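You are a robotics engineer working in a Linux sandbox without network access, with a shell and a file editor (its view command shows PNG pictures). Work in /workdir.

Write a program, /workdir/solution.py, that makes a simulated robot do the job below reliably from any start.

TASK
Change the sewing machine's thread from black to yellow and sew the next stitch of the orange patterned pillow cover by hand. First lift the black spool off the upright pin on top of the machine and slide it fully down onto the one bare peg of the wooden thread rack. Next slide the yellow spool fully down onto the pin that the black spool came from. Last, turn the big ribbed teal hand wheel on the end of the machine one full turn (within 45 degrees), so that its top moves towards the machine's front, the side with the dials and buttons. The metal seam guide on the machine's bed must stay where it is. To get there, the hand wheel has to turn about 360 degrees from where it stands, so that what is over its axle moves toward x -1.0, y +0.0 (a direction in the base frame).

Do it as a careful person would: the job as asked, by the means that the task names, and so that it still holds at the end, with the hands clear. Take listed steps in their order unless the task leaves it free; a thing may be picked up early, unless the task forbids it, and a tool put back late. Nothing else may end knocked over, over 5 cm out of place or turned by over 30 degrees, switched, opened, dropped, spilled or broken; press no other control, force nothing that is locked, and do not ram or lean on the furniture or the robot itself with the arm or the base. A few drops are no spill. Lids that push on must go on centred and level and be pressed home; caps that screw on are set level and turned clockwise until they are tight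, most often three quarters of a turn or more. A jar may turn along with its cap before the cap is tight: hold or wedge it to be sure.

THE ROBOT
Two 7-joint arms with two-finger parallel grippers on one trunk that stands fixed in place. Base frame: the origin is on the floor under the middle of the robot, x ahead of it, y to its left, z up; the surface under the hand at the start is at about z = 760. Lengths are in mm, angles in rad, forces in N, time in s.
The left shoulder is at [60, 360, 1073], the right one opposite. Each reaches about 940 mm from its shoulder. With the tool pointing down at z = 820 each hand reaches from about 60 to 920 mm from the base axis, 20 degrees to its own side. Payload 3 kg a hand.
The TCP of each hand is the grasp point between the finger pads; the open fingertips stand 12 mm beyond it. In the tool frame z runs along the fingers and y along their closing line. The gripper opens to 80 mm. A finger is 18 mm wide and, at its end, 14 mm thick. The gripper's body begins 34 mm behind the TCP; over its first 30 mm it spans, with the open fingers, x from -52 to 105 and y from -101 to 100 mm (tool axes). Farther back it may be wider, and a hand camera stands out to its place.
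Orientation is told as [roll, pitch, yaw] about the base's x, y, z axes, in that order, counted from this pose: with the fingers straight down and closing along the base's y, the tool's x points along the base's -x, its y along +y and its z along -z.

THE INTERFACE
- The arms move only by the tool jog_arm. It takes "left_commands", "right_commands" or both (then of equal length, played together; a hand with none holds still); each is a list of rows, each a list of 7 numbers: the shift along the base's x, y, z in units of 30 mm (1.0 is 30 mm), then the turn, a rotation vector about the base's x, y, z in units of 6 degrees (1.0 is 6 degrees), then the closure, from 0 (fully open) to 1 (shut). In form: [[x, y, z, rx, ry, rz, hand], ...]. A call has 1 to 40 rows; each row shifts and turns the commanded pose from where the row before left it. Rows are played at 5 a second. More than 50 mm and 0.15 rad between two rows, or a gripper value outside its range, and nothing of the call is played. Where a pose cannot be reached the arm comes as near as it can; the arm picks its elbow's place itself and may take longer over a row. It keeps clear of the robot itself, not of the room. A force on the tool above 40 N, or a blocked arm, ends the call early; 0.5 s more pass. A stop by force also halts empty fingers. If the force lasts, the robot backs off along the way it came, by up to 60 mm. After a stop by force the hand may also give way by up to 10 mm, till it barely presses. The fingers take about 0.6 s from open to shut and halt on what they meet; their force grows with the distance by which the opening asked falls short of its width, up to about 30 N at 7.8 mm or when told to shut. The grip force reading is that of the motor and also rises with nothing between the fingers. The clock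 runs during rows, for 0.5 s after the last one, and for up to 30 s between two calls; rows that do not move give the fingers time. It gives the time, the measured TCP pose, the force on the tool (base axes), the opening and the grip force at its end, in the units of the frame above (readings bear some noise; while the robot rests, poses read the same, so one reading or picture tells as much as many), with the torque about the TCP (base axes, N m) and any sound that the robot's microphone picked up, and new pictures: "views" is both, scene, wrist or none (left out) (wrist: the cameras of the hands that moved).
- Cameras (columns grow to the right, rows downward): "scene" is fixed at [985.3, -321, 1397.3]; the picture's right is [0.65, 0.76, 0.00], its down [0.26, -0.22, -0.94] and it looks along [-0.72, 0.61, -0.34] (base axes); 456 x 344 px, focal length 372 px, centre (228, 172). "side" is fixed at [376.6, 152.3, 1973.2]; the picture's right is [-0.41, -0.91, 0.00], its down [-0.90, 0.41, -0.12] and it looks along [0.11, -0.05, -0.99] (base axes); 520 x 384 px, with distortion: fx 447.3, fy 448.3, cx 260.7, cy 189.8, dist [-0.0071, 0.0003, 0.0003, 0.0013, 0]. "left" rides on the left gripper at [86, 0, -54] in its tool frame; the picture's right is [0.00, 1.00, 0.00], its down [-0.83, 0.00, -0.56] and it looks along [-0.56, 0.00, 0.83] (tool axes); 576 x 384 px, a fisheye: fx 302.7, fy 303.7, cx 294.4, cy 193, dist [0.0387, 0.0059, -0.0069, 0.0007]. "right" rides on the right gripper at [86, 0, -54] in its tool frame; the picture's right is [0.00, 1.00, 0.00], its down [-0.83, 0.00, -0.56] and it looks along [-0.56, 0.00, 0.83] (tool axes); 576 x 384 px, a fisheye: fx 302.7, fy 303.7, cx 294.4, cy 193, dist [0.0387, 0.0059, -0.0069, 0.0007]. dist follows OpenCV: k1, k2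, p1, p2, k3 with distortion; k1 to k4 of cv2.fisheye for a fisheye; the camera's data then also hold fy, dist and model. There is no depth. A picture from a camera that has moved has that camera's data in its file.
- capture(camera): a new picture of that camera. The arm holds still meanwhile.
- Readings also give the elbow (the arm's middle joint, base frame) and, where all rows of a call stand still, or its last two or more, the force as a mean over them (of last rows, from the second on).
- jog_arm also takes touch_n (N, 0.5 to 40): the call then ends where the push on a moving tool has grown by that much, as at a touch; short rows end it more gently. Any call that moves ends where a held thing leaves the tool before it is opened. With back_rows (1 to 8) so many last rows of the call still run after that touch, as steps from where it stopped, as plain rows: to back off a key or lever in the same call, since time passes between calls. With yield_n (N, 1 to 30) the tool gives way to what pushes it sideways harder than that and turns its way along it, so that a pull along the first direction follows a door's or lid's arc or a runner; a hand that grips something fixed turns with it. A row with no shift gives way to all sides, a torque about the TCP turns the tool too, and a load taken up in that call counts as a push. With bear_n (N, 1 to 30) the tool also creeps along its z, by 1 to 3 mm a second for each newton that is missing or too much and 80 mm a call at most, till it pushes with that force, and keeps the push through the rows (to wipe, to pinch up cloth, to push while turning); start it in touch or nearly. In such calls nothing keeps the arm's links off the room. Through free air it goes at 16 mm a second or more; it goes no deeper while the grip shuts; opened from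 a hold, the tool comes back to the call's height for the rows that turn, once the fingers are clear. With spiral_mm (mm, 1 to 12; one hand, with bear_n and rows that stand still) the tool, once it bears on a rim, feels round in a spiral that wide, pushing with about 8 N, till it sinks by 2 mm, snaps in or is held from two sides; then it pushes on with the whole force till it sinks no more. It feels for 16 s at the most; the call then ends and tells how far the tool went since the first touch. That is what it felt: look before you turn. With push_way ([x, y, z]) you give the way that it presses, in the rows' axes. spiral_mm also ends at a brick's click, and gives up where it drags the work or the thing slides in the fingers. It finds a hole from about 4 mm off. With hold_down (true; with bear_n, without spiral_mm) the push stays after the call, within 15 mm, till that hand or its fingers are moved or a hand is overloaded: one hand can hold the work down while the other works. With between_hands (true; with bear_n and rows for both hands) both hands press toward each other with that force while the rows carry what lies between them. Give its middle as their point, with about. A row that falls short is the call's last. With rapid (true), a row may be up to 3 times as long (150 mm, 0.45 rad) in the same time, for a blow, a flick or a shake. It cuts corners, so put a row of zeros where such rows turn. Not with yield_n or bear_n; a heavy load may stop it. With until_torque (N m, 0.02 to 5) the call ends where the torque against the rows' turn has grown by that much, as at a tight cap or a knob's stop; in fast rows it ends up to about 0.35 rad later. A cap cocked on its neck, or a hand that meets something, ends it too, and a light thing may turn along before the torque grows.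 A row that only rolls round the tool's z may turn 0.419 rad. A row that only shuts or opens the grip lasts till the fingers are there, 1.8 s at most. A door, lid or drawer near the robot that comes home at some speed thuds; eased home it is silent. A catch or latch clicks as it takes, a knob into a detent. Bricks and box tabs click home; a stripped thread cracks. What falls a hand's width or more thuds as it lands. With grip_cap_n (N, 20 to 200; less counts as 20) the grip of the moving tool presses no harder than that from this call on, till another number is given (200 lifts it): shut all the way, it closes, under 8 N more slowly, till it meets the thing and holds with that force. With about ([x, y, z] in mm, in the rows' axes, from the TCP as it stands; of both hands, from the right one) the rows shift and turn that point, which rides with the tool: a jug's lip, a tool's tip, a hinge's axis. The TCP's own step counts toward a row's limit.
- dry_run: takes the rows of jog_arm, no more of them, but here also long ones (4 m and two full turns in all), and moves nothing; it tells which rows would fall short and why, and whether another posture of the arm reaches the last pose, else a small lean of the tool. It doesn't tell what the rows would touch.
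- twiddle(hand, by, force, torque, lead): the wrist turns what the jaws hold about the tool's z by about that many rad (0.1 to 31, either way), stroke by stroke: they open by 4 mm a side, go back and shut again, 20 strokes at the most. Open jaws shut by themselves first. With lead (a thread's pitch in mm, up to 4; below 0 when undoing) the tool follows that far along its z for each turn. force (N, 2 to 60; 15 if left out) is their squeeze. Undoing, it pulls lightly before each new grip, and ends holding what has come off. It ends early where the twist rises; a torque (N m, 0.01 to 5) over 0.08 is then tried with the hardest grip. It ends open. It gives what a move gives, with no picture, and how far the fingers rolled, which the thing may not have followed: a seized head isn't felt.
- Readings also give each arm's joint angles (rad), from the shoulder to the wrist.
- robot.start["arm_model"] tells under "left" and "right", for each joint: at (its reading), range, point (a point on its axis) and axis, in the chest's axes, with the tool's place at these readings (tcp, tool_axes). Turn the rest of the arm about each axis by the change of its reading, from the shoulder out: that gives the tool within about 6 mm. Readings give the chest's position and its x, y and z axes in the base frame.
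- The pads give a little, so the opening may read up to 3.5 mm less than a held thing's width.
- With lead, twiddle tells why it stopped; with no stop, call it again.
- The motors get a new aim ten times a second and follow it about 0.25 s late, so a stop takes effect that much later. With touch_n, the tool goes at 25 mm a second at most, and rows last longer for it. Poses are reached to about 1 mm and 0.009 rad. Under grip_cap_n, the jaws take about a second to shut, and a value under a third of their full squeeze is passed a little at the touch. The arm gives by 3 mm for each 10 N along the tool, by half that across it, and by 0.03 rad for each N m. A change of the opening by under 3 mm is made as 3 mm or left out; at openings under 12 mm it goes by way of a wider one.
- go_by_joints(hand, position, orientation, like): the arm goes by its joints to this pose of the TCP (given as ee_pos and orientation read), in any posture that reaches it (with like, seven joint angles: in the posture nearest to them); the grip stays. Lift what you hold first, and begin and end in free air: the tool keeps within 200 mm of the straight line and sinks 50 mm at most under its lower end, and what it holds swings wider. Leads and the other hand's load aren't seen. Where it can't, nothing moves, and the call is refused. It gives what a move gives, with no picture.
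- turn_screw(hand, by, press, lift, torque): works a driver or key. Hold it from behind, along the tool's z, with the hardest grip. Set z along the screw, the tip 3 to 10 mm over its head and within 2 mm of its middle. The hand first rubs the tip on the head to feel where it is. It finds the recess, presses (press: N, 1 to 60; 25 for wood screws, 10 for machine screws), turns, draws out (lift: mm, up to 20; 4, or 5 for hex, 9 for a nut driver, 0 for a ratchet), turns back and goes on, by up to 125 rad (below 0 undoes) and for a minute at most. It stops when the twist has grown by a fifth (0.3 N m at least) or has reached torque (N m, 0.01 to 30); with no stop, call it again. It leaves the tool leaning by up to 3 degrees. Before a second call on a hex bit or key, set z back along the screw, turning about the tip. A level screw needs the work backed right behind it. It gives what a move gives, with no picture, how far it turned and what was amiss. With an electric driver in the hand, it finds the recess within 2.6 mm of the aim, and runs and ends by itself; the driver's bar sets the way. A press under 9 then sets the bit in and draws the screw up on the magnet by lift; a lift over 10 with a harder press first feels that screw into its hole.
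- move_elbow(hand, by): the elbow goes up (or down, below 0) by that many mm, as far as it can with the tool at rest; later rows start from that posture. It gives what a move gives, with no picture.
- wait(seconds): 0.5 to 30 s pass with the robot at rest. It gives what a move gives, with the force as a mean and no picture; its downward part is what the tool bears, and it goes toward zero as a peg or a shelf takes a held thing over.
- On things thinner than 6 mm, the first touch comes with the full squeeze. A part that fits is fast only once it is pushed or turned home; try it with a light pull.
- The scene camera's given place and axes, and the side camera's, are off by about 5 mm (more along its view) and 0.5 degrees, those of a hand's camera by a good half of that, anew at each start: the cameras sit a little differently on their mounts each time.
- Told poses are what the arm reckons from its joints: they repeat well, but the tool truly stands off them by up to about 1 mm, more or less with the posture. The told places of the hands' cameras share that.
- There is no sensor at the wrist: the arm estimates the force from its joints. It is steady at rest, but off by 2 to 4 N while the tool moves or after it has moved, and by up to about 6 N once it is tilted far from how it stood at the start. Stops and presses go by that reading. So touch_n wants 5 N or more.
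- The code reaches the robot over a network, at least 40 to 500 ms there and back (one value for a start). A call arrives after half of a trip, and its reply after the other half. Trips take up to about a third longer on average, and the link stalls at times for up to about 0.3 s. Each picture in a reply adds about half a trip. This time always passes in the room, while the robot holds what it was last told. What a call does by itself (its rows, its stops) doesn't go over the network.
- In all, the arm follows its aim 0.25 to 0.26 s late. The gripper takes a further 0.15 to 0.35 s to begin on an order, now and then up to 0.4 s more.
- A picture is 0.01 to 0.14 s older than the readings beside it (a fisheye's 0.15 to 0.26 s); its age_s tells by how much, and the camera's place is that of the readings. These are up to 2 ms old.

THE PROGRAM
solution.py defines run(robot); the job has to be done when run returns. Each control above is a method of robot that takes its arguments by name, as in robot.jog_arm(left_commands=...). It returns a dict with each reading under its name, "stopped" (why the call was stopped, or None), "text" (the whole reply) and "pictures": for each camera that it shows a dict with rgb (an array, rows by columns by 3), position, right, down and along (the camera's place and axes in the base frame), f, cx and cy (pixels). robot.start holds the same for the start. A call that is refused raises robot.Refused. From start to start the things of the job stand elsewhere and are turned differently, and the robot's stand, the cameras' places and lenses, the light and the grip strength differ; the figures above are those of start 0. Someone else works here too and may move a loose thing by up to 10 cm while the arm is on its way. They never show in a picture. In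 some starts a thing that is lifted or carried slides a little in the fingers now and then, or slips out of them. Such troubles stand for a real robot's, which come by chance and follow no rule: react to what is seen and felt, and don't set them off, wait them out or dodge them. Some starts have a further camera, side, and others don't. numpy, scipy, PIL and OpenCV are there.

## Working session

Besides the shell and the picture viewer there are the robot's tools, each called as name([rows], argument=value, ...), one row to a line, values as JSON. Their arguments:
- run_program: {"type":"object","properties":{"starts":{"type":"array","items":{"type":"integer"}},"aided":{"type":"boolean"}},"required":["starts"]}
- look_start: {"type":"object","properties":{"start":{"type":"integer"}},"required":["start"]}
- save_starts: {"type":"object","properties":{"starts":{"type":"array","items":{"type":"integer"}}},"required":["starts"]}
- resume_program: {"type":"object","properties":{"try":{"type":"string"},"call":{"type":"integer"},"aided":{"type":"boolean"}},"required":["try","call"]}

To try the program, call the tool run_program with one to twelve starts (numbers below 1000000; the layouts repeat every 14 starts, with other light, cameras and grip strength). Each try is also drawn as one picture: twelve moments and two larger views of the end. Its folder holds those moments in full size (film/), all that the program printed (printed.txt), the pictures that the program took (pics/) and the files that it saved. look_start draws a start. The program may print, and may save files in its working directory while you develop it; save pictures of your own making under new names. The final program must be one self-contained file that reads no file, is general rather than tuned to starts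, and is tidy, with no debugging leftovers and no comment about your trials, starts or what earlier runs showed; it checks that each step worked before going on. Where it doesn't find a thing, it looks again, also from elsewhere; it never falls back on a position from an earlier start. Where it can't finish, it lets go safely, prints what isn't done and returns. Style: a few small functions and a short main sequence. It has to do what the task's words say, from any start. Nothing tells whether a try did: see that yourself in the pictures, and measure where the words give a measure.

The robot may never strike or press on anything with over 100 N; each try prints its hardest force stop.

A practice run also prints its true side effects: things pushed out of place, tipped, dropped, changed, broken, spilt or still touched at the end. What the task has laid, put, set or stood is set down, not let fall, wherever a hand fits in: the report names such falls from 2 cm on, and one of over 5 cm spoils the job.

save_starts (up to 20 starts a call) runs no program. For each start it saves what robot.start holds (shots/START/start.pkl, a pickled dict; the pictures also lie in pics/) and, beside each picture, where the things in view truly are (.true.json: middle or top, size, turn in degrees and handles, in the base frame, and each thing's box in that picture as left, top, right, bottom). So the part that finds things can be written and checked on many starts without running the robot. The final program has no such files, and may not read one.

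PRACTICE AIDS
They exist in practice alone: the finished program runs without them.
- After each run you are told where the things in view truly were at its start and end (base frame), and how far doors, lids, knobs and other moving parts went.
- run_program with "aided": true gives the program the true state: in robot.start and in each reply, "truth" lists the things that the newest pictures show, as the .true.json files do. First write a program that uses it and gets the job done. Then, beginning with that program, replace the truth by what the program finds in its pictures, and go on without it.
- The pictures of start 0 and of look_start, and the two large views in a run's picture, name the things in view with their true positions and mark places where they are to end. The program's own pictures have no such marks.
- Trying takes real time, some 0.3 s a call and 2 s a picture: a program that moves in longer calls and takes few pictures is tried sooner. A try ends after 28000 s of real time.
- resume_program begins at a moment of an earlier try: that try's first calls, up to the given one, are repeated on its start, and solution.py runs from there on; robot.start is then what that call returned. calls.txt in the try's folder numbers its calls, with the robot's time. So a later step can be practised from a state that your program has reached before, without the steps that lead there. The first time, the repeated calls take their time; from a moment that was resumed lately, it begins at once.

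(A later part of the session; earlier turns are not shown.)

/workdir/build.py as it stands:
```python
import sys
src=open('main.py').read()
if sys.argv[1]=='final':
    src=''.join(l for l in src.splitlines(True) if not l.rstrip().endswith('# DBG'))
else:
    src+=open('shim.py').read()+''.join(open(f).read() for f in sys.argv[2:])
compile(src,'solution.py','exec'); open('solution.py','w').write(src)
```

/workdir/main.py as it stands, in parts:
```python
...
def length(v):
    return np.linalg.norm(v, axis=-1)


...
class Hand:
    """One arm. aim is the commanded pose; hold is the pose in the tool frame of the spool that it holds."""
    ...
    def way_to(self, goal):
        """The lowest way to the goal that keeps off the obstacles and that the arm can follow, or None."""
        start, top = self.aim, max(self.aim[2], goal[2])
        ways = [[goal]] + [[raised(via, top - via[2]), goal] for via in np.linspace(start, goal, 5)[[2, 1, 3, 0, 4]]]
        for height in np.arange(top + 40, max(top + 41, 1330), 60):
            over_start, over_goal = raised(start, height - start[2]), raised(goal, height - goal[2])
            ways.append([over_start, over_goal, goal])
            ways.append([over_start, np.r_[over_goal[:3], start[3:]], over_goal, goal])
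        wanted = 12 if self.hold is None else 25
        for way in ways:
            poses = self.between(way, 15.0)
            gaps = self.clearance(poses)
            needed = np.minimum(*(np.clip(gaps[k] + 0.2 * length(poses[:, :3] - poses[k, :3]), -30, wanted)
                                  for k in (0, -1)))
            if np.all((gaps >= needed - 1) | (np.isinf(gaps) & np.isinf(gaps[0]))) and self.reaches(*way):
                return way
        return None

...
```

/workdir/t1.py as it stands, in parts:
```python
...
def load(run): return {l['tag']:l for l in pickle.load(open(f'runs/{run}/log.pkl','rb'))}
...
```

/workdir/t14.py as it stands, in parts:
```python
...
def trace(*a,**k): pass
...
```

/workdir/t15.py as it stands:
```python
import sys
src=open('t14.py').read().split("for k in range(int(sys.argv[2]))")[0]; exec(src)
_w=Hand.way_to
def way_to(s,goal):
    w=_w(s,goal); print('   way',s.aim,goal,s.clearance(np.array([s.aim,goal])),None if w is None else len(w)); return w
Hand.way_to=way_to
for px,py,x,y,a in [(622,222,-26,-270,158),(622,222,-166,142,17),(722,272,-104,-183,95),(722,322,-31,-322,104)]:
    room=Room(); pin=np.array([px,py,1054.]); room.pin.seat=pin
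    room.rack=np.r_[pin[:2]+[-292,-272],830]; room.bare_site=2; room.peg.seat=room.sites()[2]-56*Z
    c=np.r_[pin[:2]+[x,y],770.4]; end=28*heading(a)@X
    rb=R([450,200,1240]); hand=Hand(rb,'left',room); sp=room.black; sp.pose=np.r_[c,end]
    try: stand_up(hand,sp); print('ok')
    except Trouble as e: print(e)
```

```bash
cd /workdir && python - <<'EOF'
s=open('main.py').read()
s=s.replace('''        wanted = 12 if self.hold is None else 25
        for way in ways:
''','''        for wanted, way in product((12 if self.hold is None else 25, 5), ways):
''')
open('main.py','w').write(s)
EOF
python t15.py 0 | awk '!seen[$0]++' | grep -v "1240.*None" | cut -c1-140 | tail -30; timeout 500 python t14.py 1 100 | grep -v " ok "
```

```text
   way [ 450.  200. 1240.    0.    0.    0.] [596. -48. 838.   0.   0. -22.] [196.  17.] 2
   way [596. -48. 804.   0.   0. -22.] [382. 202. 823.   0.   0. -22.] [17. 36.] 3
ok
   way [ 450.  200. 1240.    0.    0.    0.] [439. 359. 836.   0. -20.  17.] [196.  33.] 1
   way [ 450.  200. 1240.    0.    0.    0.] [439. 359. 836.   0. -20.  17.] [196.  34.] 1
   way [439. 359. 812.   0. -20.  17.] [382. 368. 851.   0.  70.  90.] [16.  9.] 3
   way [ 450.  200. 1240.    0.    0.    0.] [618.  85. 841.   0.  20. -85.] [265.   7.] 2
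   way [618.  85. 807.   0.  20. -85.] [482. 212. 826.   0.  20. -85.] [7. 9.] 3
   way [ 450.  200. 1240.    0.    0.    0.] [687.  17. 836.   0. -20. -76.] [265.  24.] 2
   way [687.  17. 812.   0. -20. -76.] [482. 376. 851.  -0.  70. -90.] [18.  9.] 3
[622. 272.] [ -45. -240.  770.]  87 open FAIL the left arm has no clear way held=False 3 5s
[722. 322.] [  62. -149.  770.]  53 open FAIL the left arm has no clear way held=False 3 2s
[722. 322.] [ -41. -180.  770.] 115 open FAIL the left arm has no clear way held=False 3 5s
[672. 272.] [  53. -188.  770.] 136 open FAIL the left arm has no clear way held=False 3 5s
[672. 322.] [ -79. -120.  850.]  75 open FAIL the left arm has no clear way held=False 3 2s
[622. 272.] [-153. -123.  770.] 108 open FAIL the left arm has no clear way held=False 3 2s
[672. 272.] [  69. -174.  770.]  45 open FAIL the left arm has no clear way held=False 3 4s
[672. 222.] [-283. -193.  784.] 179 open FAIL the left arm has no clear way held=False 3 2s
[722. 272.] [ -44. -181.  770.] 136 open FAIL the left arm has no clear way held=False 3 5s
[622. 322.] [  71. -161.  770.] 159 open FAIL the left arm has no clear way held=False 3 5s
```

```bash
cd /workdir && cat > drop.py <<'EOF'


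# ---- dev: induced drops
_run2 = run
class _Dropper:
    def __init__(s, robot):
        s.robot, s.start, s.Refused, s.dry_run = robot, robot.start, robot.Refused, robot.dry_run
        rng = np.random.default_rng(int(abs(sum(robot.start['left_ee_pos'])) * 10) + 1)
        k = rng.integers(4)
        s.at = {'black spool': rng.uniform(90, 800) if k != 0 else 1e9, 'yellow spool': rng.uniform(30, 680) if k in (0, 1) else 1e9}
        trace('DROP PLAN', s.at)
    def jog_arm(s, **k):
        h = _HANDS[0]
        if 'left_commands' in k and h.hold is not None:
            rows = np.array(k['left_commands']); d = 30 * np.cumsum(length(rows[:, :3])); name = h.spool.name
            if d[-1] > s.at[name]:
                n = int(np.argmax(d > s.at[name])); s.at[name] = 1e9
                rows = np.concatenate([rows, np.tile([0, 0, 0, 0, 0, 0, 1.], (3, 1))])[:n + 3][:40]; rows[n:, 6] = 0.66
                s.robot.jog_arm(left_commands=rows.tolist())
                r = dict(s.robot.jog_arm(left_commands=[[0, 0, 0, 0, 0, 0, 1]] * 3)); r['stopped'] = 'INDUCED DROP'
                return r
            s.at[name] -= d[-1]
        return s.robot.jog_arm(**k)
_HANDS = []
_init = Hand.__init__
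def _init2(s, *a):
    _init(s, *a); _HANDS.append(s)
Hand.__init__ = _init2
def run(robot):
    _run2(_Dropper(robot))
EOF
python build.py dev drop.py && python - <<'EOF'
import pickle,numpy as np
for i in range(14):
    s=pickle.load(open(f'/workdir/shots/{i}/start.pkl','rb'))
    rng = np.random.default_rng(int(abs(sum(s['left_ee_pos'])) * 10) + 1); k = rng.integers(4)
    print(i,{'black spool': rng.uniform(90, 800) if k != 0 else 1e9, 'yellow spool': rng.uniform(30, 680) if k in (0, 1) else 1e9})
EOF
```

```text
0 {'black spool': 592.9759645516422, 'yellow spool': 622.2466573138304}
1 {'black spool': 798.0899022958841, 'yellow spool': 338.98089540869654}
2 {'black spool': 1000000000.0, 'yellow spool': 352.9100570490871}
3 {'black spool': 279.72594635991885, 'yellow spool': 1000000000.0}
4 {'black spool': 235.70528616788306, 'yellow spool': 1000000000.0}
5 {'black spool': 324.47718350317814, 'yellow spool': 1000000000.0}
6 {'black spool': 465.0588435545312, 'yellow spool': 594.7849797394706}
7 {'black spool': 166.6350248644783, 'yellow spool': 1000000000.0}
8 {'black spool': 724.6369133116912, 'yellow spool': 1000000000.0}
9 {'black spool': 622.144040159193, 'yellow spool': 422.63721108571576}
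10 {'black spool': 482.16774268800776, 'yellow spool': 1000000000.0}
11 {'black spool': 120.75865982865206, 'yellow spool': 1000000000.0}
12 {'black spool': 1000000000.0, 'yellow spool': 212.1463580319419}
13 {'black spool': 562.1015126331806, 'yellow spool': 1000000000.0}
```

run_program(starts=[1,2,3,4,5,6,7,8,9,10,11,12], aided=false)

```text
start 1: the program ran to its end; ended at 369 s after 209 calls; force stops 0; side effects: none; picture: runs/009_start1/film.png
truly, at the start (base frame, mm): thread spool middle [722.0, 272.0, 1082.0], turned -90.0 degrees; middle front peg of the thread rack top [406.0, 0.0, 773.0], turned -90.0 degrees; thread spool middle [531.0, 200.0, 788.0], turned -24.0 degrees; spool pin top [722.0, 272.0, 1054.0], turned -90.0 degrees; hand wheel middle [708.0, 140.0, 1006.0], turned to 0.0 degrees (shut 0.0, open 360.0); magnetic seam guide middle [708.0, 426.0, 846.0], turned -90.0 degrees; carrying handle middle [735.0, 365.0, 1060.0], turned to -0.0 degrees (shut 0.0, open 90.0); winder spindle middle [692.0, 204.0, 1062.0], turned to -0.0 degrees (shut 0.0, open 360.0); thread tension dial middle [651.0, 495.0, 1008.0], turned to 0.0 degrees (shut -80.0, open 80.0); speed slider middle [654.0, 352.0, 982.0], slid to 0.0 (shut 0.0, open 48.0); stitch pattern dial middle [651.0, 210.0, 1008.0], turned to -60.0 degrees (shut -60.0, open 60.0); reverse button middle [658.0, 396.0, 981.0], slid to -0.0 (shut 0.0, open 4.0); sew button middle [658.0, 426.0, 981.0], slid to -0.0 (shut 0.0, open 4.0)
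truly, at the end (base frame, mm): thread spool middle [406.0, 1.0, 802.0], turned -90.0 degrees; middle front peg of the thread rack top [406.0, 0.0, 773.0], turned -90.0 degrees; thread spool middle [723.0, 271.0, 1082.0], turned 37.0 degrees; spool pin top [722.0, 272.0, 1054.0], turned -90.0 degrees; hand wheel middle [708.0, 140.0, 1006.0], turned to 357.7 degrees (shut 0.0, open 360.0); magnetic seam guide middle [708.0, 426.0, 846.0], turned -90.0 degrees; thread tension dial middle [651.0, 495.0, 1008.0], turned to 0.0 degrees (shut -80.0, open 80.0); take-up lever middle [659.0, 461.0, 1019.0], slid to 0.2 (shut -38.0, open 2.0)
truly, parts that move: hand wheel turns from 0 (shut) to 360 (open) degrees: 0 at the start, 0 to 357.7 on the way, 357.7 at the end; carrying handle turns from 0 (shut) to 90 (open) degrees: -0 at the start, -0 to -0 on the way, -0 at the end; winder spindle turns from 0 (shut) to 360 (open) degrees: -0 at the start, -0 to -0 on the way, 0 at the end; thread tension dial turns from -80 (shut) to 80 (open) degrees: 0 at the start, 0 to 0 on the way, 0 at the end; speed slider slides from 0 (shut) to 48 (open) mm: 0 at the start, 0 to 0 on the way, 0 at the end; stitch pattern dial turns from -60 (shut) to 60 (open) degrees: -60 at the start, -60 to -60 on the way, -60 at the end; reverse button slides from 0 (shut) to 4 (open) mm: -0 at the start, -0 to -0 on the way, -0 at the end; sew button slides from 0 (shut) to 4 (open) mm: -0 at the start, -0 to -0 on the way, -0 at the end
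Trying again: the spool is not in the fingers.
Trying again: the spool is not in the fingers.
Trying again: the spool is not in the fingers.
Done.

start 2: the program ran to its end; ended at 360 s after 170 calls; force stops 0; side effects: none; picture: runs/009_start2/film.png
truly, at the start (base frame, mm): thread spool middle [672.0, 222.0, 1082.0], turned -90.0 degrees; middle front peg of the thread rack top [356.0, -50.0, 773.0], turned -90.0 degrees; thread spool middle [481.0, 174.0, 788.0], turned -49.0 degrees; spool pin top [672.0, 222.0, 1054.0], turned -90.0 degrees; hand wheel middle [658.0, 90.0, 1006.0], turned to 0.0 degrees (shut 0.0, open 360.0); magnetic seam guide middle [658.0, 376.0, 846.0], turned -90.0 degrees; winder spindle middle [642.0, 154.0, 1062.0], turned to -0.0 degrees (shut 0.0, open 360.0); carrying handle middle [685.0, 315.0, 1060.0], turned to -0.0 degrees (shut 0.0, open 90.0); stitch pattern dial middle [601.0, 160.0, 1008.0], turned to -60.0 degrees (shut -60.0, open 60.0); speed slider middle [604.0, 302.0, 982.0], slid to 0.0 (shut 0.0, open 48.0); reverse button middle [608.0, 346.0, 981.0], slid to -0.0 (shut 0.0, open 4.0); sew button middle [608.0, 376.0, 981.0], slid to -0.0 (shut 0.0, open 4.0); thread tension dial middle [601.0, 445.0, 1008.0], turned to 0.0 degrees (shut -80.0, open 80.0); stitch length dial middle [602.0, 160.0, 916.0], turned to -30.0 degrees (shut -90.0, open 90.0); presser foot lever middle [719.0, 410.0, 957.0], turned to -0.0 degrees (shut 0.0, open 70.0); sewing machine middle [633.0, 289.0, 931.0], turned -90.0 degrees
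truly, at the end (base frame, mm): thread spool middle [356.0, -50.0, 802.0], turned -90.0 degrees; middle front peg of the thread rack top [356.0, -50.0, 773.0], turned -90.0 degrees; thread spool middle [672.0, 222.0, 1082.0], turned -51.0 degrees; spool pin top [672.0, 222.0, 1054.0], turned -90.0 degrees; hand wheel middle [658.0, 90.0, 1006.0], turned to 361.3 degrees (shut 0.0, open 360.0); magnetic seam guide middle [658.0, 376.0, 846.0], turned -90.0 degrees; thread tension dial middle [601.0, 445.0, 1008.0], turned to 0.0 degrees (shut -80.0, open 80.0); take-up lever middle [609.0, 411.0, 1018.0], slid to -0.1 (shut -38.0, open 2.0)
truly, parts that move: hand wheel turns from 0 (shut) to 360 (open) degrees: 0 at the start, 0 to 361.3 on the way, 361.3 at the end; winder spindle turns from 0 (shut) to 360 (open) degrees: -0 at the start, -0 to -0 on the way, 0 at the end; carrying handle turns from 0 (shut) to 90 (open) degrees: -0 at the start, -0 to -0 on the way, -0 at the end; stitch pattern dial turns from -60 (shut) to 60 (open) degrees: -60 at the start, -60 to -60 on the way, -60 at the end; speed slider slides from 0 (shut) to 48 (open) mm: 0 at the start, 0 to 0 on the way, 0 at the end; reverse button slides from 0 (shut) to 4 (open) mm: -0 at the start, -0 to -0 on the way, -0 at the end; sew button slides from 0 (shut) to 4 (open) mm: -0 at the start, -0 to -0 on the way, -0 at the end; thread tension dial turns from -80 (shut) to 80 (open) degrees: 0 at the start, 0 to 0 on the way, 0 at the end
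Trying again: the spool is not in the fingers.
Done.

start 3: the program ran to its end; ended at 517 s after 1922 calls; force stops 0; side effects: spool brown tipped; spool brown was pushed out of place; spool brown was dropped, not set down; picture: runs/009_start3/film.png
truly, at the start (base frame, mm): thread spool middle [722.0, 322.0, 1082.0], turned -90.0 degrees; middle front peg of the thread rack top [406.0, 50.0, 773.0], turned -90.0 degrees; thread spool middle [530.0, 295.0, 788.0], turned -80.0 degrees; spool pin top [722.0, 322.0, 1054.0], turned -90.0 degrees; hand wheel middle [708.0, 190.0, 1006.0], turned to 0.0 degrees (shut 0.0, open 360.0); magnetic seam guide middle [708.0, 476.0, 846.0], turned -90.0 degrees; winder spindle middle [692.0, 254.0, 1062.0], turned to -0.0 degrees (shut 0.0, open 360.0); stitch pattern dial middle [651.0, 260.0, 1008.0], turned to -60.0 degrees (shut -60.0, open 60.0); speed slider middle [654.0, 402.0, 982.0], slid to 0.0 (shut 0.0, open 48.0); carrying handle middle [735.0, 415.0, 1060.0], turned to -0.0 degrees (shut 0.0, open 90.0); reverse button middle [658.0, 446.0, 981.0], slid to -0.0 (shut 0.0, open 4.0); sew button middle [658.0, 476.0, 981.0], slid to -0.0 (shut 0.0, open 4.0); thread tension dial middle [651.0, 545.0, 1008.0], turned to 0.0 degrees (shut -80.0, open 80.0); stitch length dial middle [652.0, 260.0, 916.0], turned to -30.0 degrees (shut -90.0, open 90.0)
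truly, at the end (base frame, mm): thread spool middle [723.0, 321.0, 1082.0], turned -96.0 degrees; middle front peg of the thread rack top [400.0, 63.0, 773.0], turned -91.0 degrees; thread spool middle [530.0, 295.0, 788.0], turned -80.0 degrees; spool pin top [722.0, 322.0, 1054.0], turned -90.0 degrees; hand wheel middle [708.0, 190.0, 1006.0], turned to 1.7 degrees (shut 0.0, open 360.0); magnetic seam guide middle [708.0, 476.0, 846.0], turned -90.0 degrees; thread tension dial middle [651.0, 545.0, 1008.0], turned to -0.0 degrees (shut -80.0, open 80.0)
truly, parts that move: hand wheel turns from 0 (shut) to 360 (open) degrees: 0 at the start, 0 to 1.7 on the way, 1.7 at the end; winder spindle turns from 0 (shut) to 360 (open) degrees: -0 at the start, -0 to -0 on the way, -0 at the end; stitch pattern dial turns from -60 (shut) to 60 (open) degrees: -60 at the start, -60 to -60 on the way, -60 at the end; speed slider slides from 0 (shut) to 48 (open) mm: 0 at the start, 0 to 0 on the way, 0 at the end; carrying handle turns from 0 (shut) to 90 (open) degrees: -0 at the start, -0 to -0 on the way, -0 at the end; reverse button slides from 0 (shut) to 4 (open) mm: -0 at the start, -0 to -0 on the way, -0 at the end; sew button slides from 0 (shut) to 4 (open) mm: -0 at the start, -0 to -0 on the way, -0 at the end; thread tension dial turns from -80 (shut) to 80 (open) degrees: 0 at the start, 0 to 0 on the way, -0 at the end
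Trying again: the spool is not in the fingers.
Trying again: the spool is not in the fingers.
Trying again: the spool's seat in the fingers could not be made out.
Trying again: the left arm has no clear way.
Trying again: the left arm has no clear way.
Trying again: the left arm has no clear way.
Trying again: the left arm has no clear way.
Trying again: the left arm has no clear way.
Trying again: the left arm has no clear way.
Trying again: the left arm has no clear way.
Trying again: the left arm has no clear way.
Trying again: the left arm has no clear way.
Trying again: the left arm has no clear way.
Trying again: the left arm has no clear way.
Trying again: the left arm has no clear way.
Trying again: the left arm has no clear way.
Stopped: the black spool could not be put on.
Not done: black spool onto the rack; yellow spool onto the machine; one turn of the hand wheel.

start 4: the program ran to its end; ended at 408 s after 214 calls; force stops 0; side effects: none; picture: runs/009_start4/film.png
truly, at the start (base frame, mm): thread spool middle [672.0, 272.0, 1082.0], turned -90.0 degrees; middle front peg of the thread rack top [356.0, 0.0, 773.0], turned -90.0 degrees; thread spool middle [464.0, 312.0, 788.0], turned -54.0 degrees; spool pin top [672.0, 272.0, 1054.0], turned -90.0 degrees; hand wheel middle [658.0, 140.0, 1006.0], turned to 0.0 degrees (shut 0.0, open 360.0); magnetic seam guide middle [658.0, 426.0, 846.0], turned -90.0 degrees; carrying handle middle [685.0, 365.0, 1060.0], turned to -0.0 degrees (shut 0.0, open 90.0); winder spindle middle [642.0, 204.0, 1062.0], turned to -0.0 degrees (shut 0.0, open 360.0); speed slider middle [604.0, 352.0, 982.0], slid to 0.0 (shut 0.0, open 48.0); reverse button middle [608.0, 396.0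, 981.0], slid to -0.0 (shut 0.0, open 4.0); thread tension dial middle [601.0, 495.0, 1008.0], turned to 0.0 degrees (shut -80.0, open 80.0); stitch pattern dial middle [601.0, 210.0, 1008.0], turned to -60.0 degrees (shut -60.0, open 60.0); sew button middle [608.0, 426.0, 981.0], slid to -0.0 (shut 0.0, open 4.0); stitch length dial middle [602.0, 210.0, 916.0], turned to -30.0 degrees (shut -90.0, open 90.0)
truly, at the end (base frame, mm): thread spool middle [356.0, 0.0, 802.0], turned -159.0 degrees; middle front peg of the thread rack top [356.0, 0.0, 773.0], turned -90.0 degrees; thread spool middle [672.0, 272.0, 1082.0], turned -23.0 degrees; spool pin top [672.0, 272.0, 1054.0], turned -90.0 degrees; hand wheel middle [658.0, 140.0, 1006.0], turned to 359.4 degrees (shut 0.0, open 360.0); magnetic seam guide middle [658.0, 426.0, 846.0], turned -90.0 degrees; thread tension dial middle [601.0, 495.0, 1008.0], turned to -0.0 degrees (shut -80.0, open 80.0); take-up lever middle [609.0, 461.0, 1019.0], slid to 0.1 (shut -38.0, open 2.0); sew button middle [608.0, 426.0, 981.0], slid to -0.0 (shut 0.0, open 4.0)
truly, parts that move: hand wheel turns from 0 (shut) to 360 (open) degrees: 0 at the start, 0 to 359.4 on the way, 359.4 at the end; carrying handle turns from 0 (shut) to 90 (open) degrees: -0 at the start, -0 to -0 on the way, -0 at the end; winder spindle turns from 0 (shut) to 360 (open) degrees: -0 at the start, -0 to -0 on the way, -0 at the end; speed slider slides from 0 (shut) to 48 (open) mm: 0 at the start, 0 to 0 on the way, 0 at the end; reverse button slides from 0 (shut) to 4 (open) mm: -0 at the start, -0 to -0 on the way, -0 at the end; thread tension dial turns from -80 (shut) to 80 (open) degrees: 0 at the start, 0 to 0 on the way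, -0 at the end; stitch pattern dial turns from -60 (shut) to 60 (open) degrees: -60 at the start, -60 to -60 on the way, -60 at the end; sew button slides from 0 (shut) to 4 (open) mm: -0 at the start, -0 to -0 on the way, -0 at the end
Trying again: the spool is not in the fingers.
Trying again: the spool is not in the fingers.
Done.

start 5: the program ran to its end; ended at 332 s after 182 calls; force stops 0; side effects: none; picture: runs/009_start5/film.png
truly, at the start (base frame, mm): thread spool middle [622.0, 272.0, 1082.0], turned -90.0 degrees; middle front peg of the thread rack top [306.0, 0.0, 773.0], turned -90.0 degrees; thread spool middle [442.0, 228.0, 788.0], turned 70.0 degrees; spool pin top [622.0, 272.0, 1054.0], turned -90.0 degrees; hand wheel middle [608.0, 140.0, 1006.0], turned to 0.0 degrees (shut 0.0, open 360.0); magnetic seam guide middle [608.0, 426.0, 846.0], turned -90.0 degrees; carrying handle middle [635.0, 365.0, 1060.0], turned to -0.0 degrees (shut 0.0, open 90.0); thread tension dial middle [551.0, 495.0, 1008.0], turned to 0.0 degrees (shut -80.0, open 80.0); winder spindle middle [592.0, 204.0, 1062.0], turned to -0.0 degrees (shut 0.0, open 360.0); reverse button middle [558.0, 396.0, 981.0], slid to -0.0 (shut 0.0, open 4.0); speed slider middle [554.0, 352.0, 982.0], slid to 0.0 (shut 0.0, open 48.0); sew button middle [558.0, 426.0, 981.0], slid to -0.0 (shut 0.0, open 4.0); stitch pattern dial middle [551.0, 210.0, 1008.0], turned to -60.0 degrees (shut -60.0, open 60.0)
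truly, at the end (base frame, mm): thread spool middle [306.0, -1.0, 802.0], turned -90.0 degrees; middle front peg of the thread rack top [306.0, 0.0, 773.0], turned -90.0 degrees; thread spool middle [622.0, 273.0, 1082.0], turned 68.0 degrees; spool pin top [622.0, 272.0, 1054.0], turned -90.0 degrees; hand wheel middle [608.0, 140.0, 1006.0], turned to 360.0 degrees (shut 0.0, open 360.0); magnetic seam guide middle [608.0, 426.0, 846.0], turned -90.0 degrees; thread tension dial middle [551.0, 495.0, 1008.0], turned to 0.0 degrees (shut -80.0, open 80.0); take-up lever middle [559.0, 461.0, 1018.0], slid to -0.0 (shut -38.0, open 2.0); sew button middle [558.0, 426.0, 981.0], slid to -0.0 (shut 0.0, open 4.0); reverse button middle [558.0, 396.0, 981.0], slid to -0.0 (shut 0.0, open 4.0); speed slider middle [554.0, 352.0, 982.0], slid to 0.0 (shut 0.0, open 48.0)
truly, parts that move: hand wheel turns from 0 (shut) to 360 (open) degrees: 0 at the start, 0 to 360.1 on the way, 360 at the end; carrying handle turns from 0 (shut) to 90 (open) degrees: -0 at the start, -0 to -0 on the way, -0 at the end; thread tension dial turns from -80 (shut) to 80 (open) degrees: 0 at the start, 0 to 0 on the way, 0 at the end; winder spindle turns from 0 (shut) to 360 (open) degrees: -0 at the start, -0 to -0 on the way, 0 at the end; reverse button slides from 0 (shut) to 4 (open) mm: -0 at the start, -0 to -0 on the way, -0 at the end; speed slider slides from 0 (shut) to 48 (open) mm: 0 at the start, 0 to 0 on the way, 0 at the end; sew button slides from 0 (shut) to 4 (open) mm: -0 at the start, -0 to -0 on the way, -0 at the end; stitch pattern dial turns from -60 (shut) to 60 (open) degrees: -60 at the start, -60 to -60 on the way, -60 at the end
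Trying again: the spool is not in the fingers.
Done.

start 6: the program ran to its end; ended at 378 s after 187 calls; force stops 0; side effects: spool black was dropped, not set down; picture: runs/009_start6/film.png
truly, at the start (base frame, mm): thread spool middle [722.0, 272.0, 1082.0], turned -90.0 degrees; middle front peg of the thread rack top [406.0, 0.0, 773.0], turned -90.0 degrees; thread spool middle [496.0, 393.0, 788.0], turned 11.0 degrees; spool pin top [722.0, 272.0, 1054.0], turned -90.0 degrees; hand wheel middle [708.0, 140.0, 1006.0], turned to 0.0 degrees (shut 0.0, open 360.0); magnetic seam guide middle [708.0, 426.0, 846.0], turned -90.0 degrees; take-up lever middle [659.0, 461.0, 1018.0], slid to -0.0 (shut -38.0, open 2.0); carrying handle middle [735.0, 365.0, 1060.0], turned to -0.0 degrees (shut 0.0, open 90.0); thread tension dial middle [651.0, 495.0, 1008.0], turned to 0.0 degrees (shut -80.0, open 80.0); reverse button middle [658.0, 396.0, 981.0], slid to -0.0 (shut 0.0, open 4.0); sew button middle [658.0, 426.0, 981.0], slid to -0.0 (shut 0.0, open 4.0); speed slider middle [654.0, 352.0, 982.0], slid to 0.0 (shut 0.0, open 48.0); winder spindle middle [692.0, 204.0, 1062.0], turned to -0.0 degrees (shut 0.0, open 360.0); stitch pattern dial middle [651.0, 210.0, 1008.0], turned to -60.0 degrees (shut -60.0, open 60.0); presser foot lever middle [769.0, 460.0, 957.0], turned to -0.0 degrees (shut 0.0, open 70.0)
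truly, at the end (base frame, mm): thread spool middle [427.0, 10.0, 784.0], turned 26.0 degrees; middle front peg of the thread rack top [406.0, 0.0, 773.0], turned -90.0 degrees; thread spool middle [496.0, 393.0, 788.0], turned 11.0 degrees; spool pin top [722.0, 272.0, 1054.0], turned -90.0 degrees; hand wheel middle [708.0, 140.0, 1006.0], turned to 1.1 degrees (shut 0.0, open 360.0); magnetic seam guide middle [708.0, 426.0, 846.0], turned -90.0 degrees
truly, parts that move: hand wheel turns from 0 (shut) to 360 (open) degrees: 0 at the start, 0 to 1.1 on the way, 1.1 at the end; take-up lever slides from -38 (shut) to 2 (open) mm: -0 at the start, -0.1 to -0 on the way, -0.1 at the end; carrying handle turns from 0 (shut) to 90 (open) degrees: -0 at the start, -0 to -0 on the way, -0 at the end; thread tension dial turns from -80 (shut) to 80 (open) degrees: 0 at the start, 0 to 0 on the way, -0 at the end; reverse button slides from 0 (shut) to 4 (open) mm: -0 at the start, -0 to -0 on the way, -0 at the end; sew button slides from 0 (shut) to 4 (open) mm: -0 at the start, -0 to -0 on the way, -0 at the end; speed slider slides from 0 (shut) to 48 (open) mm: 0 at the start, 0 to 0 on the way, 0 at the end; winder spindle turns from 0 (shut) to 360 (open) degrees: -0 at the start, -0 to -0 on the way, -0 at the end
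Trying again: the spool is not in the fingers.
Trying again: the left arm has no clear way.
Trying again: the left arm has no clear way.
Trying again: the left arm has no clear way.
Trying again: the left arm has no clear way.
Trying again: the left arm has no clear way.
Trying again: the left arm has no clear way.
Trying again: the left arm has no clear way.
Trying again: the left arm has no clear way.
Trying again: the left arm has no clear way.
Trying again: the left arm has no clear way.
Trying again: the left arm has no clear way.
Trying again: the left arm has no clear way.
Trying again: the left arm has no clear way.
Trying again: the left arm has no clear way.
Trying again: the left arm has no clear way.
Stopped: the black spool could not be put on.
Not done: black spool onto the rack; yellow spool onto the machine; one turn of the hand wheel.

start 7: the program ran to its end; ended at 366 s after 174 calls; force stops 0; side effects: spool brown was pushed out of place; picture: runs/009_start7/film.png
truly, at the start (base frame, mm): thread spool middle [672.0, 222.0, 1082.0], turned -90.0 degrees; middle front peg of the thread rack top [356.0, -50.0, 773.0], turned -90.0 degrees; thread spool middle [490.0, 248.0, 788.0], turned 156.0 degrees; spool pin top [672.0, 222.0, 1054.0], turned -90.0 degrees; hand wheel middle [658.0, 90.0, 1006.0], turned to 0.0 degrees (shut 0.0, open 360.0); magnetic seam guide middle [658.0, 376.0, 846.0], turned -90.0 degrees; thread tension dial middle [601.0, 445.0, 1008.0], turned to 0.0 degrees (shut -80.0, open 80.0); carrying handle middle [685.0, 315.0, 1060.0], turned to -0.0 degrees (shut 0.0, open 90.0); sew button middle [608.0, 376.0, 981.0], slid to -0.0 (shut 0.0, open 4.0); reverse button middle [608.0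, 346.0, 981.0], slid to -0.0 (shut 0.0, open 4.0); speed slider middle [604.0, 302.0, 982.0], slid to 0.0 (shut 0.0, open 48.0); winder spindle middle [642.0, 154.0, 1062.0], turned to -0.0 degrees (shut 0.0, open 360.0); stitch pattern dial middle [601.0, 160.0, 1008.0], turned to -60.0 degrees (shut -60.0, open 60.0); presser foot lever middle [719.0, 410.0, 957.0], turned to -0.0 degrees (shut 0.0, open 70.0)
truly, at the end (base frame, mm): thread spool middle [278.0, 242.0, 770.0], turned -73.0 degrees; middle front peg of the thread rack top [349.0, -35.0, 773.0], turned -91.0 degrees; thread spool middle [672.0, 222.0, 1082.0], turned 158.0 degrees; spool pin top [672.0, 222.0, 1054.0], turned -90.0 degrees; hand wheel middle [658.0, 90.0, 1006.0], turned to 360.6 degrees (shut 0.0, open 360.0); magnetic seam guide middle [658.0, 376.0, 846.0], turned -90.0 degrees; thread tension dial middle [601.0, 445.0, 1008.0], turned to 0.0 degrees (shut -80.0, open 80.0); take-up lever middle [609.0, 411.0, 1018.0], slid to -0.1 (shut -38.0, open 2.0)
truly, parts that move: hand wheel turns from 0 (shut) to 360 (open) degrees: 0 at the start, 0 to 360.6 on the way, 360.6 at the end; thread tension dial turns from -80 (shut) to 80 (open) degrees: 0 at the start, 0 to 0 on the way, 0 at the end; carrying handle turns from 0 (shut) to 90 (open) degrees: -0 at the start, -0 to -0 on the way, -0 at the end; sew button slides from 0 (shut) to 4 (open) mm: -0 at the start, -0 to -0 on the way, -0 at the end; reverse button slides from 0 (shut) to 4 (open) mm: -0 at the start, -0 to -0 on the way, -0 at the end; speed slider slides from 0 (shut) to 48 (open) mm: 0 at the start, 0 to 0 on the way, 0 at the end; winder spindle turns from 0 (shut) to 360 (open) degrees: -0 at the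 start, -0 to -0 on the way, 0 at the end; stitch pattern dial turns from -60 (shut) to 60 (open) degrees: -60 at the start, -60 to -60 on the way, -60 at the end
Trying again: the spool is not in the fingers.
Done.

start 8: the program ran to its end; ended at 126 s after 77 calls; force stops 0; side effects: spool black is still touched; picture: runs/009_start8/film.png
truly, at the start (base frame, mm): thread spool middle [672.0, 322.0, 1082.0], turned -90.0 degrees; middle front peg of the thread rack top [356.0, 50.0, 773.0], turned -90.0 degrees; thread spool middle [467.0, 320.0, 788.0], turned 89.0 degrees; spool pin top [672.0, 322.0, 1054.0], turned -90.0 degrees; hand wheel middle [658.0, 190.0, 1006.0], turned to 0.0 degrees (shut 0.0, open 360.0); magnetic seam guide middle [658.0, 476.0, 846.0], turned -90.0 degrees; winder spindle middle [642.0, 254.0, 1062.0], turned to -0.0 degrees (shut 0.0, open 360.0); carrying handle middle [685.0, 415.0, 1060.0], turned to -0.0 degrees (shut 0.0, open 90.0); stitch pattern dial middle [601.0, 260.0, 1008.0], turned to -60.0 degrees (shut -60.0, open 60.0); speed slider middle [604.0, 402.0, 982.0], slid to 0.0 (shut 0.0, open 48.0); reverse button middle [608.0, 446.0, 981.0], slid to -0.0 (shut 0.0, open 4.0); sew button middle [608.0, 476.0, 981.0], slid to -0.0 (shut 0.0, open 4.0); thread tension dial middle [601.0, 545.0, 1008.0], turned to 0.0 degrees (shut -80.0, open 80.0); stitch length dial middle [602.0, 260.0, 916.0], turned to -30.0 degrees (shut -90.0, open 90.0); presser foot lever middle [719.0, 510.0, 957.0], turned to -0.0 degrees (shut 0.0, open 70.0); sewing machine middle [633.0, 389.0, 931.0], turned -90.0 degrees
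truly, at the end (base frame, mm): thread spool middle [417.0, 80.0, 1165.0], turned -88.0 degrees; middle front peg of the thread rack top [353.0, 46.0, 773.0], turned -90.0 degrees; thread spool middle [467.0, 320.0, 788.0], turned 89.0 degrees; spool pin top [672.0, 322.0, 1054.0], turned -90.0 degrees; hand wheel middle [658.0, 190.0, 1006.0], turned to 0.3 degrees (shut 0.0, open 360.0); magnetic seam guide middle [658.0, 476.0, 846.0], turned -90.0 degrees; winder spindle middle [642.0, 254.0, 1062.0], turned to -0.0 degrees (shut 0.0, open 360.0); stitch pattern dial middle [601.0, 260.0, 1008.0], turned to -60.0 degrees (shut -60.0, open 60.0); stitch length dial middle [602.0, 260.0, 916.0], turned to -30.0 degrees (shut -90.0, open 90.0); thread spool middle [400.0, 99.0, 802.0], turned -150.0 degrees; thread spool middle [401.0, 47.0, 802.0], turned -90.0 degrees; thread spool middle [401.0, 151.0, 802.0], turned -90.0 degrees; thread spool middle [353.0, 99.0, 802.0], turned -90.0 degrees; thread spool middle [402.0, -5.0, 802.0], turned -90.0 degrees; thread spool middle [353.0, 151.0, 802.0], turned -90.0 degrees; thread spool middle [354.0, -5.0, 802.0], turned -90.0 degrees
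truly, parts that move: hand wheel turns from 0 (shut) to 360 (open) degrees: 0 at the start, 0 to 0.3 on the way, 0.3 at the end; winder spindle turns from 0 (shut) to 360 (open) degrees: -0 at the start, -0 to -0 on the way, -0 at the end; carrying handle turns from 0 (shut) to 90 (open) degrees: -0 at the start, -0 to -0 on the way, -0 at the end; stitch pattern dial turns from -60 (shut) to 60 (open) degrees: -60 at the start, -60 to -60 on the way, -60 at the end; speed slider slides from 0 (shut) to 48 (open) mm: 0 at the start, 0 to 0 on the way, 0 at the end; reverse button slides from 0 (shut) to 4 (open) mm: -0 at the start, -0 to -0 on the way, -0 at the end; sew button slides from 0 (shut) to 4 (open) mm: -0 at the start, -0 to -0 on the way, -0 at the end; thread tension dial turns from -80 (shut) to 80 (open) degrees: 0 at the start, 0 to 0 on the way, 0 at the end
Trying again: the spool is not in the fingers.
Trying again: the left arm has no clear way.
Stopped: the hand could not be freed.
Could not withdraw: the hand could not be freed.
Not done: black spool onto the rack; yellow spool onto the machine; one turn of the hand wheel.

start 9: the program ran to its end; ended at 440 s after 239 calls; force stops 0; side effects: spool yellow was dropped, not set down; picture: runs/009_start9/film.png
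truly, at the start (base frame, mm): thread spool middle [672.0, 272.0, 1082.0], turned -90.0 degrees; middle front peg of the thread rack top [356.0, 0.0, 773.0], turned -90.0 degrees; thread spool middle [430.0, 369.0, 788.0], turned 48.0 degrees; spool pin top [672.0, 272.0, 1054.0], turned -90.0 degrees; hand wheel middle [658.0, 140.0, 1006.0], turned to 0.0 degrees (shut 0.0, open 360.0); magnetic seam guide middle [658.0, 426.0, 846.0], turned -90.0 degrees; carrying handle middle [685.0, 365.0, 1060.0], turned to -0.0 degrees (shut 0.0, open 90.0); winder spindle middle [642.0, 204.0, 1062.0], turned to -0.0 degrees (shut 0.0, open 360.0); speed slider middle [604.0, 352.0, 982.0], slid to 0.0 (shut 0.0, open 48.0); thread tension dial middle [601.0, 495.0, 1008.0], turned to 0.0 degrees (shut -80.0, open 80.0); reverse button middle [608.0, 396.0, 981.0], slid to -0.0 (shut 0.0, open 4.0); sew button middle [608.0, 426.0, 981.0], slid to -0.0 (shut 0.0, open 4.0); stitch pattern dial middle [601.0, 210.0, 1008.0], turned to -60.0 degrees (shut -60.0, open 60.0); presser foot lever middle [719.0, 460.0, 957.0], turned to -0.0 degrees (shut 0.0, open 70.0); stitch length dial middle [602.0, 210.0, 916.0], turned to -30.0 degrees (shut -90.0, open 90.0); sewing machine middle [633.0, 339.0, 931.0], turned -90.0 degrees
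truly, at the end (base frame, mm): thread spool middle [355.0, -1.0, 802.0], turned -44.0 degrees; middle front peg of the thread rack top [355.0, 0.0, 773.0], turned -90.0 degrees; thread spool middle [672.0, 271.0, 1082.0], turned 49.0 degrees; spool pin top [672.0, 272.0, 1054.0], turned -90.0 degrees; hand wheel middle [658.0, 140.0, 1006.0], turned to 358.8 degrees (shut 0.0, open 360.0); magnetic seam guide middle [658.0, 426.0, 846.0], turned -90.0 degrees; thread tension dial middle [601.0, 495.0, 1008.0], turned to 0.0 degrees (shut -80.0, open 80.0); take-up lever middle [609.0, 461.0, 1019.0], slid to 0.1 (shut -38.0, open 2.0); sew button middle [608.0, 426.0, 981.0], slid to -0.0 (shut 0.0, open 4.0)
truly, parts that move: hand wheel turns from 0 (shut) to 360 (open) degrees: 0 at the start, 0 to 358.8 on the way, 358.8 at the end; carrying handle turns from 0 (shut) to 90 (open) degrees: -0 at the start, -0 to -0 on the way, -0 at the end; winder spindle turns from 0 (shut) to 360 (open) degrees: -0 at the start, -0 to -0 on the way, 0 at the end; speed slider slides from 0 (shut) to 48 (open) mm: 0 at the start, 0 to 0 on the way, 0 at the end; thread tension dial turns from -80 (shut) to 80 (open) degrees: 0 at the start, 0 to 0 on the way, 0 at the end; reverse button slides from 0 (shut) to 4 (open) mm: -0 at the start, -0 to -0 on the way, -0 at the end; sew button slides from 0 (shut) to 4 (open) mm: -0 at the start, -0 to -0 on the way, -0 at the end; stitch pattern dial turns from -60 (shut) to 60 (open) degrees: -60 at the start, -60 to -60 on the way, -60 at the end
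Trying again: the spool is not in the fingers.
Trying again: the black spool is no longer between the fingers.
Trying again: the black spool is no longer between the fingers.
Trying again: the black spool is no longer between the fingers.
Trying again: the spool is not in the fingers.
Done.

start 10: the program ran to its end; ended at 369 s after 208 calls; force stops 0; side effects: spool black was dropped, not set down; picture: runs/009_start10/film.png
truly, at the start (base frame, mm): thread spool middle [672.0, 272.0, 1082.0], turned -90.0 degrees; middle front peg of the thread rack top [356.0, 0.0, 773.0], turned -90.0 degrees; thread spool middle [483.0, 435.0, 788.0], turned -128.0 degrees; spool pin top [672.0, 272.0, 1054.0], turned -90.0 degrees; hand wheel middle [658.0, 140.0, 1006.0], turned to 0.0 degrees (shut 0.0, open 360.0); magnetic seam guide middle [658.0, 426.0, 846.0], turned -90.0 degrees; winder spindle middle [642.0, 204.0, 1062.0], turned to -0.0 degrees (shut 0.0, open 360.0); carrying handle middle [685.0, 365.0, 1060.0], turned to -0.0 degrees (shut 0.0, open 90.0); stitch pattern dial middle [601.0, 210.0, 1008.0], turned to -60.0 degrees (shut -60.0, open 60.0); speed slider middle [604.0, 352.0, 982.0], slid to 0.0 (shut 0.0, open 48.0); reverse button middle [608.0, 396.0, 981.0], slid to -0.0 (shut 0.0, open 4.0); thread tension dial middle [601.0, 495.0, 1008.0], turned to 0.0 degrees (shut -80.0, open 80.0); sew button middle [608.0, 426.0, 981.0], slid to -0.0 (shut 0.0, open 4.0)
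truly, at the end (base frame, mm): thread spool middle [385.0, 66.0, 784.0], turned -19.0 degrees; middle front peg of the thread rack top [356.0, 0.0, 773.0], turned -90.0 degrees; thread spool middle [483.0, 435.0, 788.0], turned -128.0 degrees; spool pin top [672.0, 272.0, 1054.0], turned -90.0 degrees; hand wheel middle [658.0, 140.0, 1006.0], turned to 1.1 degrees (shut 0.0, open 360.0); magnetic seam guide middle [658.0, 426.0, 846.0], turned -90.0 degrees; thread tension dial middle [601.0, 495.0, 1008.0], turned to -0.0 degrees (shut -80.0, open 80.0); sew button middle [608.0, 426.0, 981.0], slid to -0.0 (shut 0.0, open 4.0)
truly, parts that move: hand wheel turns from 0 (shut) to 360 (open) degrees: 0 at the start, 0 to 1.1 on the way, 1.1 at the end; winder spindle turns from 0 (shut) to 360 (open) degrees: -0 at the start, -0 to -0 on the way, -0 at the end; carrying handle turns from 0 (shut) to 90 (open) degrees: -0 at the start, -0 to -0 on the way, -0 at the end; stitch pattern dial turns from -60 (shut) to 60 (open) degrees: -60 at the start, -60 to -60 on the way, -60 at the end; speed slider slides from 0 (shut) to 48 (open) mm: 0 at the start, 0 to 0 on the way, 0 at the end; reverse button slides from 0 (shut) to 4 (open) mm: -0 at the start, -0 to -0 on the way, -0 at the end; thread tension dial turns from -80 (shut) to 80 (open) degrees: 0 at the start, 0 to 0 on the way, -0 at the end; sew button slides from 0 (shut) to 4 (open) mm: -0 at the start, -0 to -0 on the way, -0 at the end
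Trying again: the spool is not in the fingers.
Trying again: the left arm has no clear way.
Trying again: the left arm has no clear way.
Trying again: the left arm has no clear way.
Trying again: the left arm has no clear way.
Trying again: the left arm has no clear way.
Trying again: the left arm has no clear way.
Trying again: the left arm has no clear way.
Trying again: the left arm has no clear way.
Trying again: the left arm has no clear way.
Trying again: the left arm has no clear way.
Trying again: the left arm has no clear way.
Trying again: the left arm has no clear way.
Trying again: the left arm has no clear way.
Trying again: the left arm has no clear way.
Trying again: the left arm has no clear way.
Stopped: the black spool could not be put on.
Not done: black spool onto the rack; yellow spool onto the machine; one turn of the hand wheel.

start 11: the program ran to its end; ended at 294 s after 170 calls; force stops 0; side effects: none; picture: runs/009_start11/film.png
truly, at the start (base frame, mm): thread spool middle [672.0, 322.0, 1082.0], turned -90.0 degrees; middle front peg of the thread rack top [356.0, 50.0, 773.0], turned -90.0 degrees; thread spool middle [427.0, 513.0, 788.0], turned -38.0 degrees; spool pin top [672.0, 322.0, 1054.0], turned -90.0 degrees; hand wheel middle [658.0, 190.0, 1006.0], turned to 0.0 degrees (shut 0.0, open 360.0); magnetic seam guide middle [658.0, 476.0, 846.0], turned -90.0 degrees; winder spindle middle [642.0, 254.0, 1062.0], turned to -0.0 degrees (shut 0.0, open 360.0); stitch pattern dial middle [601.0, 260.0, 1008.0], turned to -60.0 degrees (shut -60.0, open 60.0); carrying handle middle [685.0, 415.0, 1060.0], turned to -0.0 degrees (shut 0.0, open 90.0); speed slider middle [604.0, 402.0, 982.0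], slid to 0.0 (shut 0.0, open 48.0)
truly, at the end (base frame, mm): thread spool middle [356.0, 49.0, 802.0], turned -91.0 degrees; middle front peg of the thread rack top [356.0, 50.0, 773.0], turned -90.0 degrees; thread spool middle [672.0, 322.0, 1082.0], turned -38.0 degrees; spool pin top [672.0, 322.0, 1054.0], turned -90.0 degrees; hand wheel middle [658.0, 190.0, 1006.0], turned to 361.8 degrees (shut 0.0, open 360.0); magnetic seam guide middle [658.0, 476.0, 846.0], turned -90.0 degrees; thread tension dial middle [601.0, 545.0, 1008.0], turned to 0.0 degrees (shut -80.0, open 80.0); take-up lever middle [609.0, 511.0, 1018.0], slid to -0.2 (shut -38.0, open 2.0); sew button middle [608.0, 476.0, 981.0], slid to -0.0 (shut 0.0, open 4.0); reverse button middle [608.0, 446.0, 981.0], slid to -0.0 (shut 0.0, open 4.0)
truly, parts that move: hand wheel turns from 0 (shut) to 360 (open) degrees: 0 at the start, 0 to 361.8 on the way, 361.8 at the end; winder spindle turns from 0 (shut) to 360 (open) degrees: -0 at the start, -0 to -0 on the way, 0 at the end; stitch pattern dial turns from -60 (shut) to 60 (open) degrees: -60 at the start, -60 to -60 on the way, -60 at the end; carrying handle turns from 0 (shut) to 90 (open) degrees: -0 at the start, -0 to -0 on the way, -0 at the end; speed slider slides from 0 (shut) to 48 (open) mm: 0 at the start, 0 to 0 on the way, 0 at the end; stitch length dial turns from -90 (shut) to 90 (open) degrees: -30 at the start, -30 to -30 on the way, -30 at the end; reverse button slides from 0 (shut) to 4 (open) mm: -0 at the start, -0 to -0 on the way, -0 at the end; sew button slides from 0 (shut) to 4 (open) mm: -0 at the start, -0 to -0 on the way, -0 at the end
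Trying again: the spool is not in the fingers.
Done.

start 12: the program ran to its end; ended at 722 s after 437 calls; force stops 0; side effects: none; picture: runs/009_start12/film.png
truly, at the start (base frame, mm): thread spool middle [672.0, 272.0, 1082.0], turned -90.0 degrees; middle front peg of the thread rack top [356.0, 0.0, 773.0], turned -90.0 degrees; thread spool middle [476.0, 298.0, 788.0], turned -106.0 degrees; spool pin top [672.0, 272.0, 1054.0], turned -90.0 degrees; hand wheel middle [658.0, 140.0, 1006.0], turned to 0.0 degrees (shut 0.0, open 360.0); magnetic seam guide middle [658.0, 426.0, 846.0], turned -90.0 degrees; carrying handle middle [685.0, 365.0, 1060.0], turned to -0.0 degrees (shut 0.0, open 90.0); winder spindle middle [642.0, 204.0, 1062.0], turned to -0.0 degrees (shut 0.0, open 360.0); thread tension dial middle [601.0, 495.0, 1008.0], turned to 0.0 degrees (shut -80.0, open 80.0); speed slider middle [604.0, 352.0, 982.0], slid to 0.0 (shut 0.0, open 48.0); reverse button middle [608.0, 396.0, 981.0], slid to -0.0 (shut 0.0, open 4.0); stitch pattern dial middle [601.0, 210.0, 1008.0], turned to -60.0 degrees (shut -60.0, open 60.0); sew button middle [608.0, 426.0, 981.0], slid to -0.0 (shut 0.0, open 4.0)
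truly, at the end (base frame, mm): thread spool middle [357.0, 0.0, 802.0], turned -90.0 degrees; middle front peg of the thread rack top [356.0, 0.0, 773.0], turned -90.0 degrees; thread spool middle [433.0, 252.0, 770.0], turned -20.0 degrees; spool pin top [672.0, 272.0, 1054.0], turned -90.0 degrees; hand wheel middle [658.0, 140.0, 1006.0], turned to 2.4 degrees (shut 0.0, open 360.0); magnetic seam guide middle [658.0, 426.0, 846.0], turned -90.0 degrees; thread tension dial middle [601.0, 495.0, 1008.0], turned to 0.0 degrees (shut -80.0, open 80.0); sew button middle [608.0, 426.0, 981.0], slid to -0.0 (shut 0.0, open 4.0)
truly, parts that move: hand wheel turns from 0 (shut) to 360 (open) degrees: 0 at the start, 0 to 2.4 on the way, 2.4 at the end; carrying handle turns from 0 (shut) to 90 (open) degrees: -0 at the start, -0 to -0 on the way, -0 at the end; winder spindle turns from 0 (shut) to 360 (open) degrees: -0 at the start, -0 to -0 on the way, -0 at the end; thread tension dial turns from -80 (shut) to 80 (open) degrees: 0 at the start, 0 to 0 on the way, 0 at the end; speed slider slides from 0 (shut) to 48 (open) mm: 0 at the start, 0 to 0 on the way, 0 at the end; reverse button slides from 0 (shut) to 4 (open) mm: -0 at the start, -0 to -0 on the way, -0 at the end; stitch pattern dial turns from -60 (shut) to 60 (open) degrees: -60 at the start, -60 to -60 on the way, -60 at the end; sew button slides from 0 (shut) to 4 (open) mm: -0 at the start, -0 to -0 on the way, -0 at the end
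Trying again: the spool is not in the fingers.
Trying again: the left arm did not get to its goal.
Trying again: the spool is not in the fingers.
Trying again: the left arm did not get to its goal.
Stopped: the yellow spool could not be put on.
Not done: yellow spool onto the machine; one turn of the hand wheel.
```

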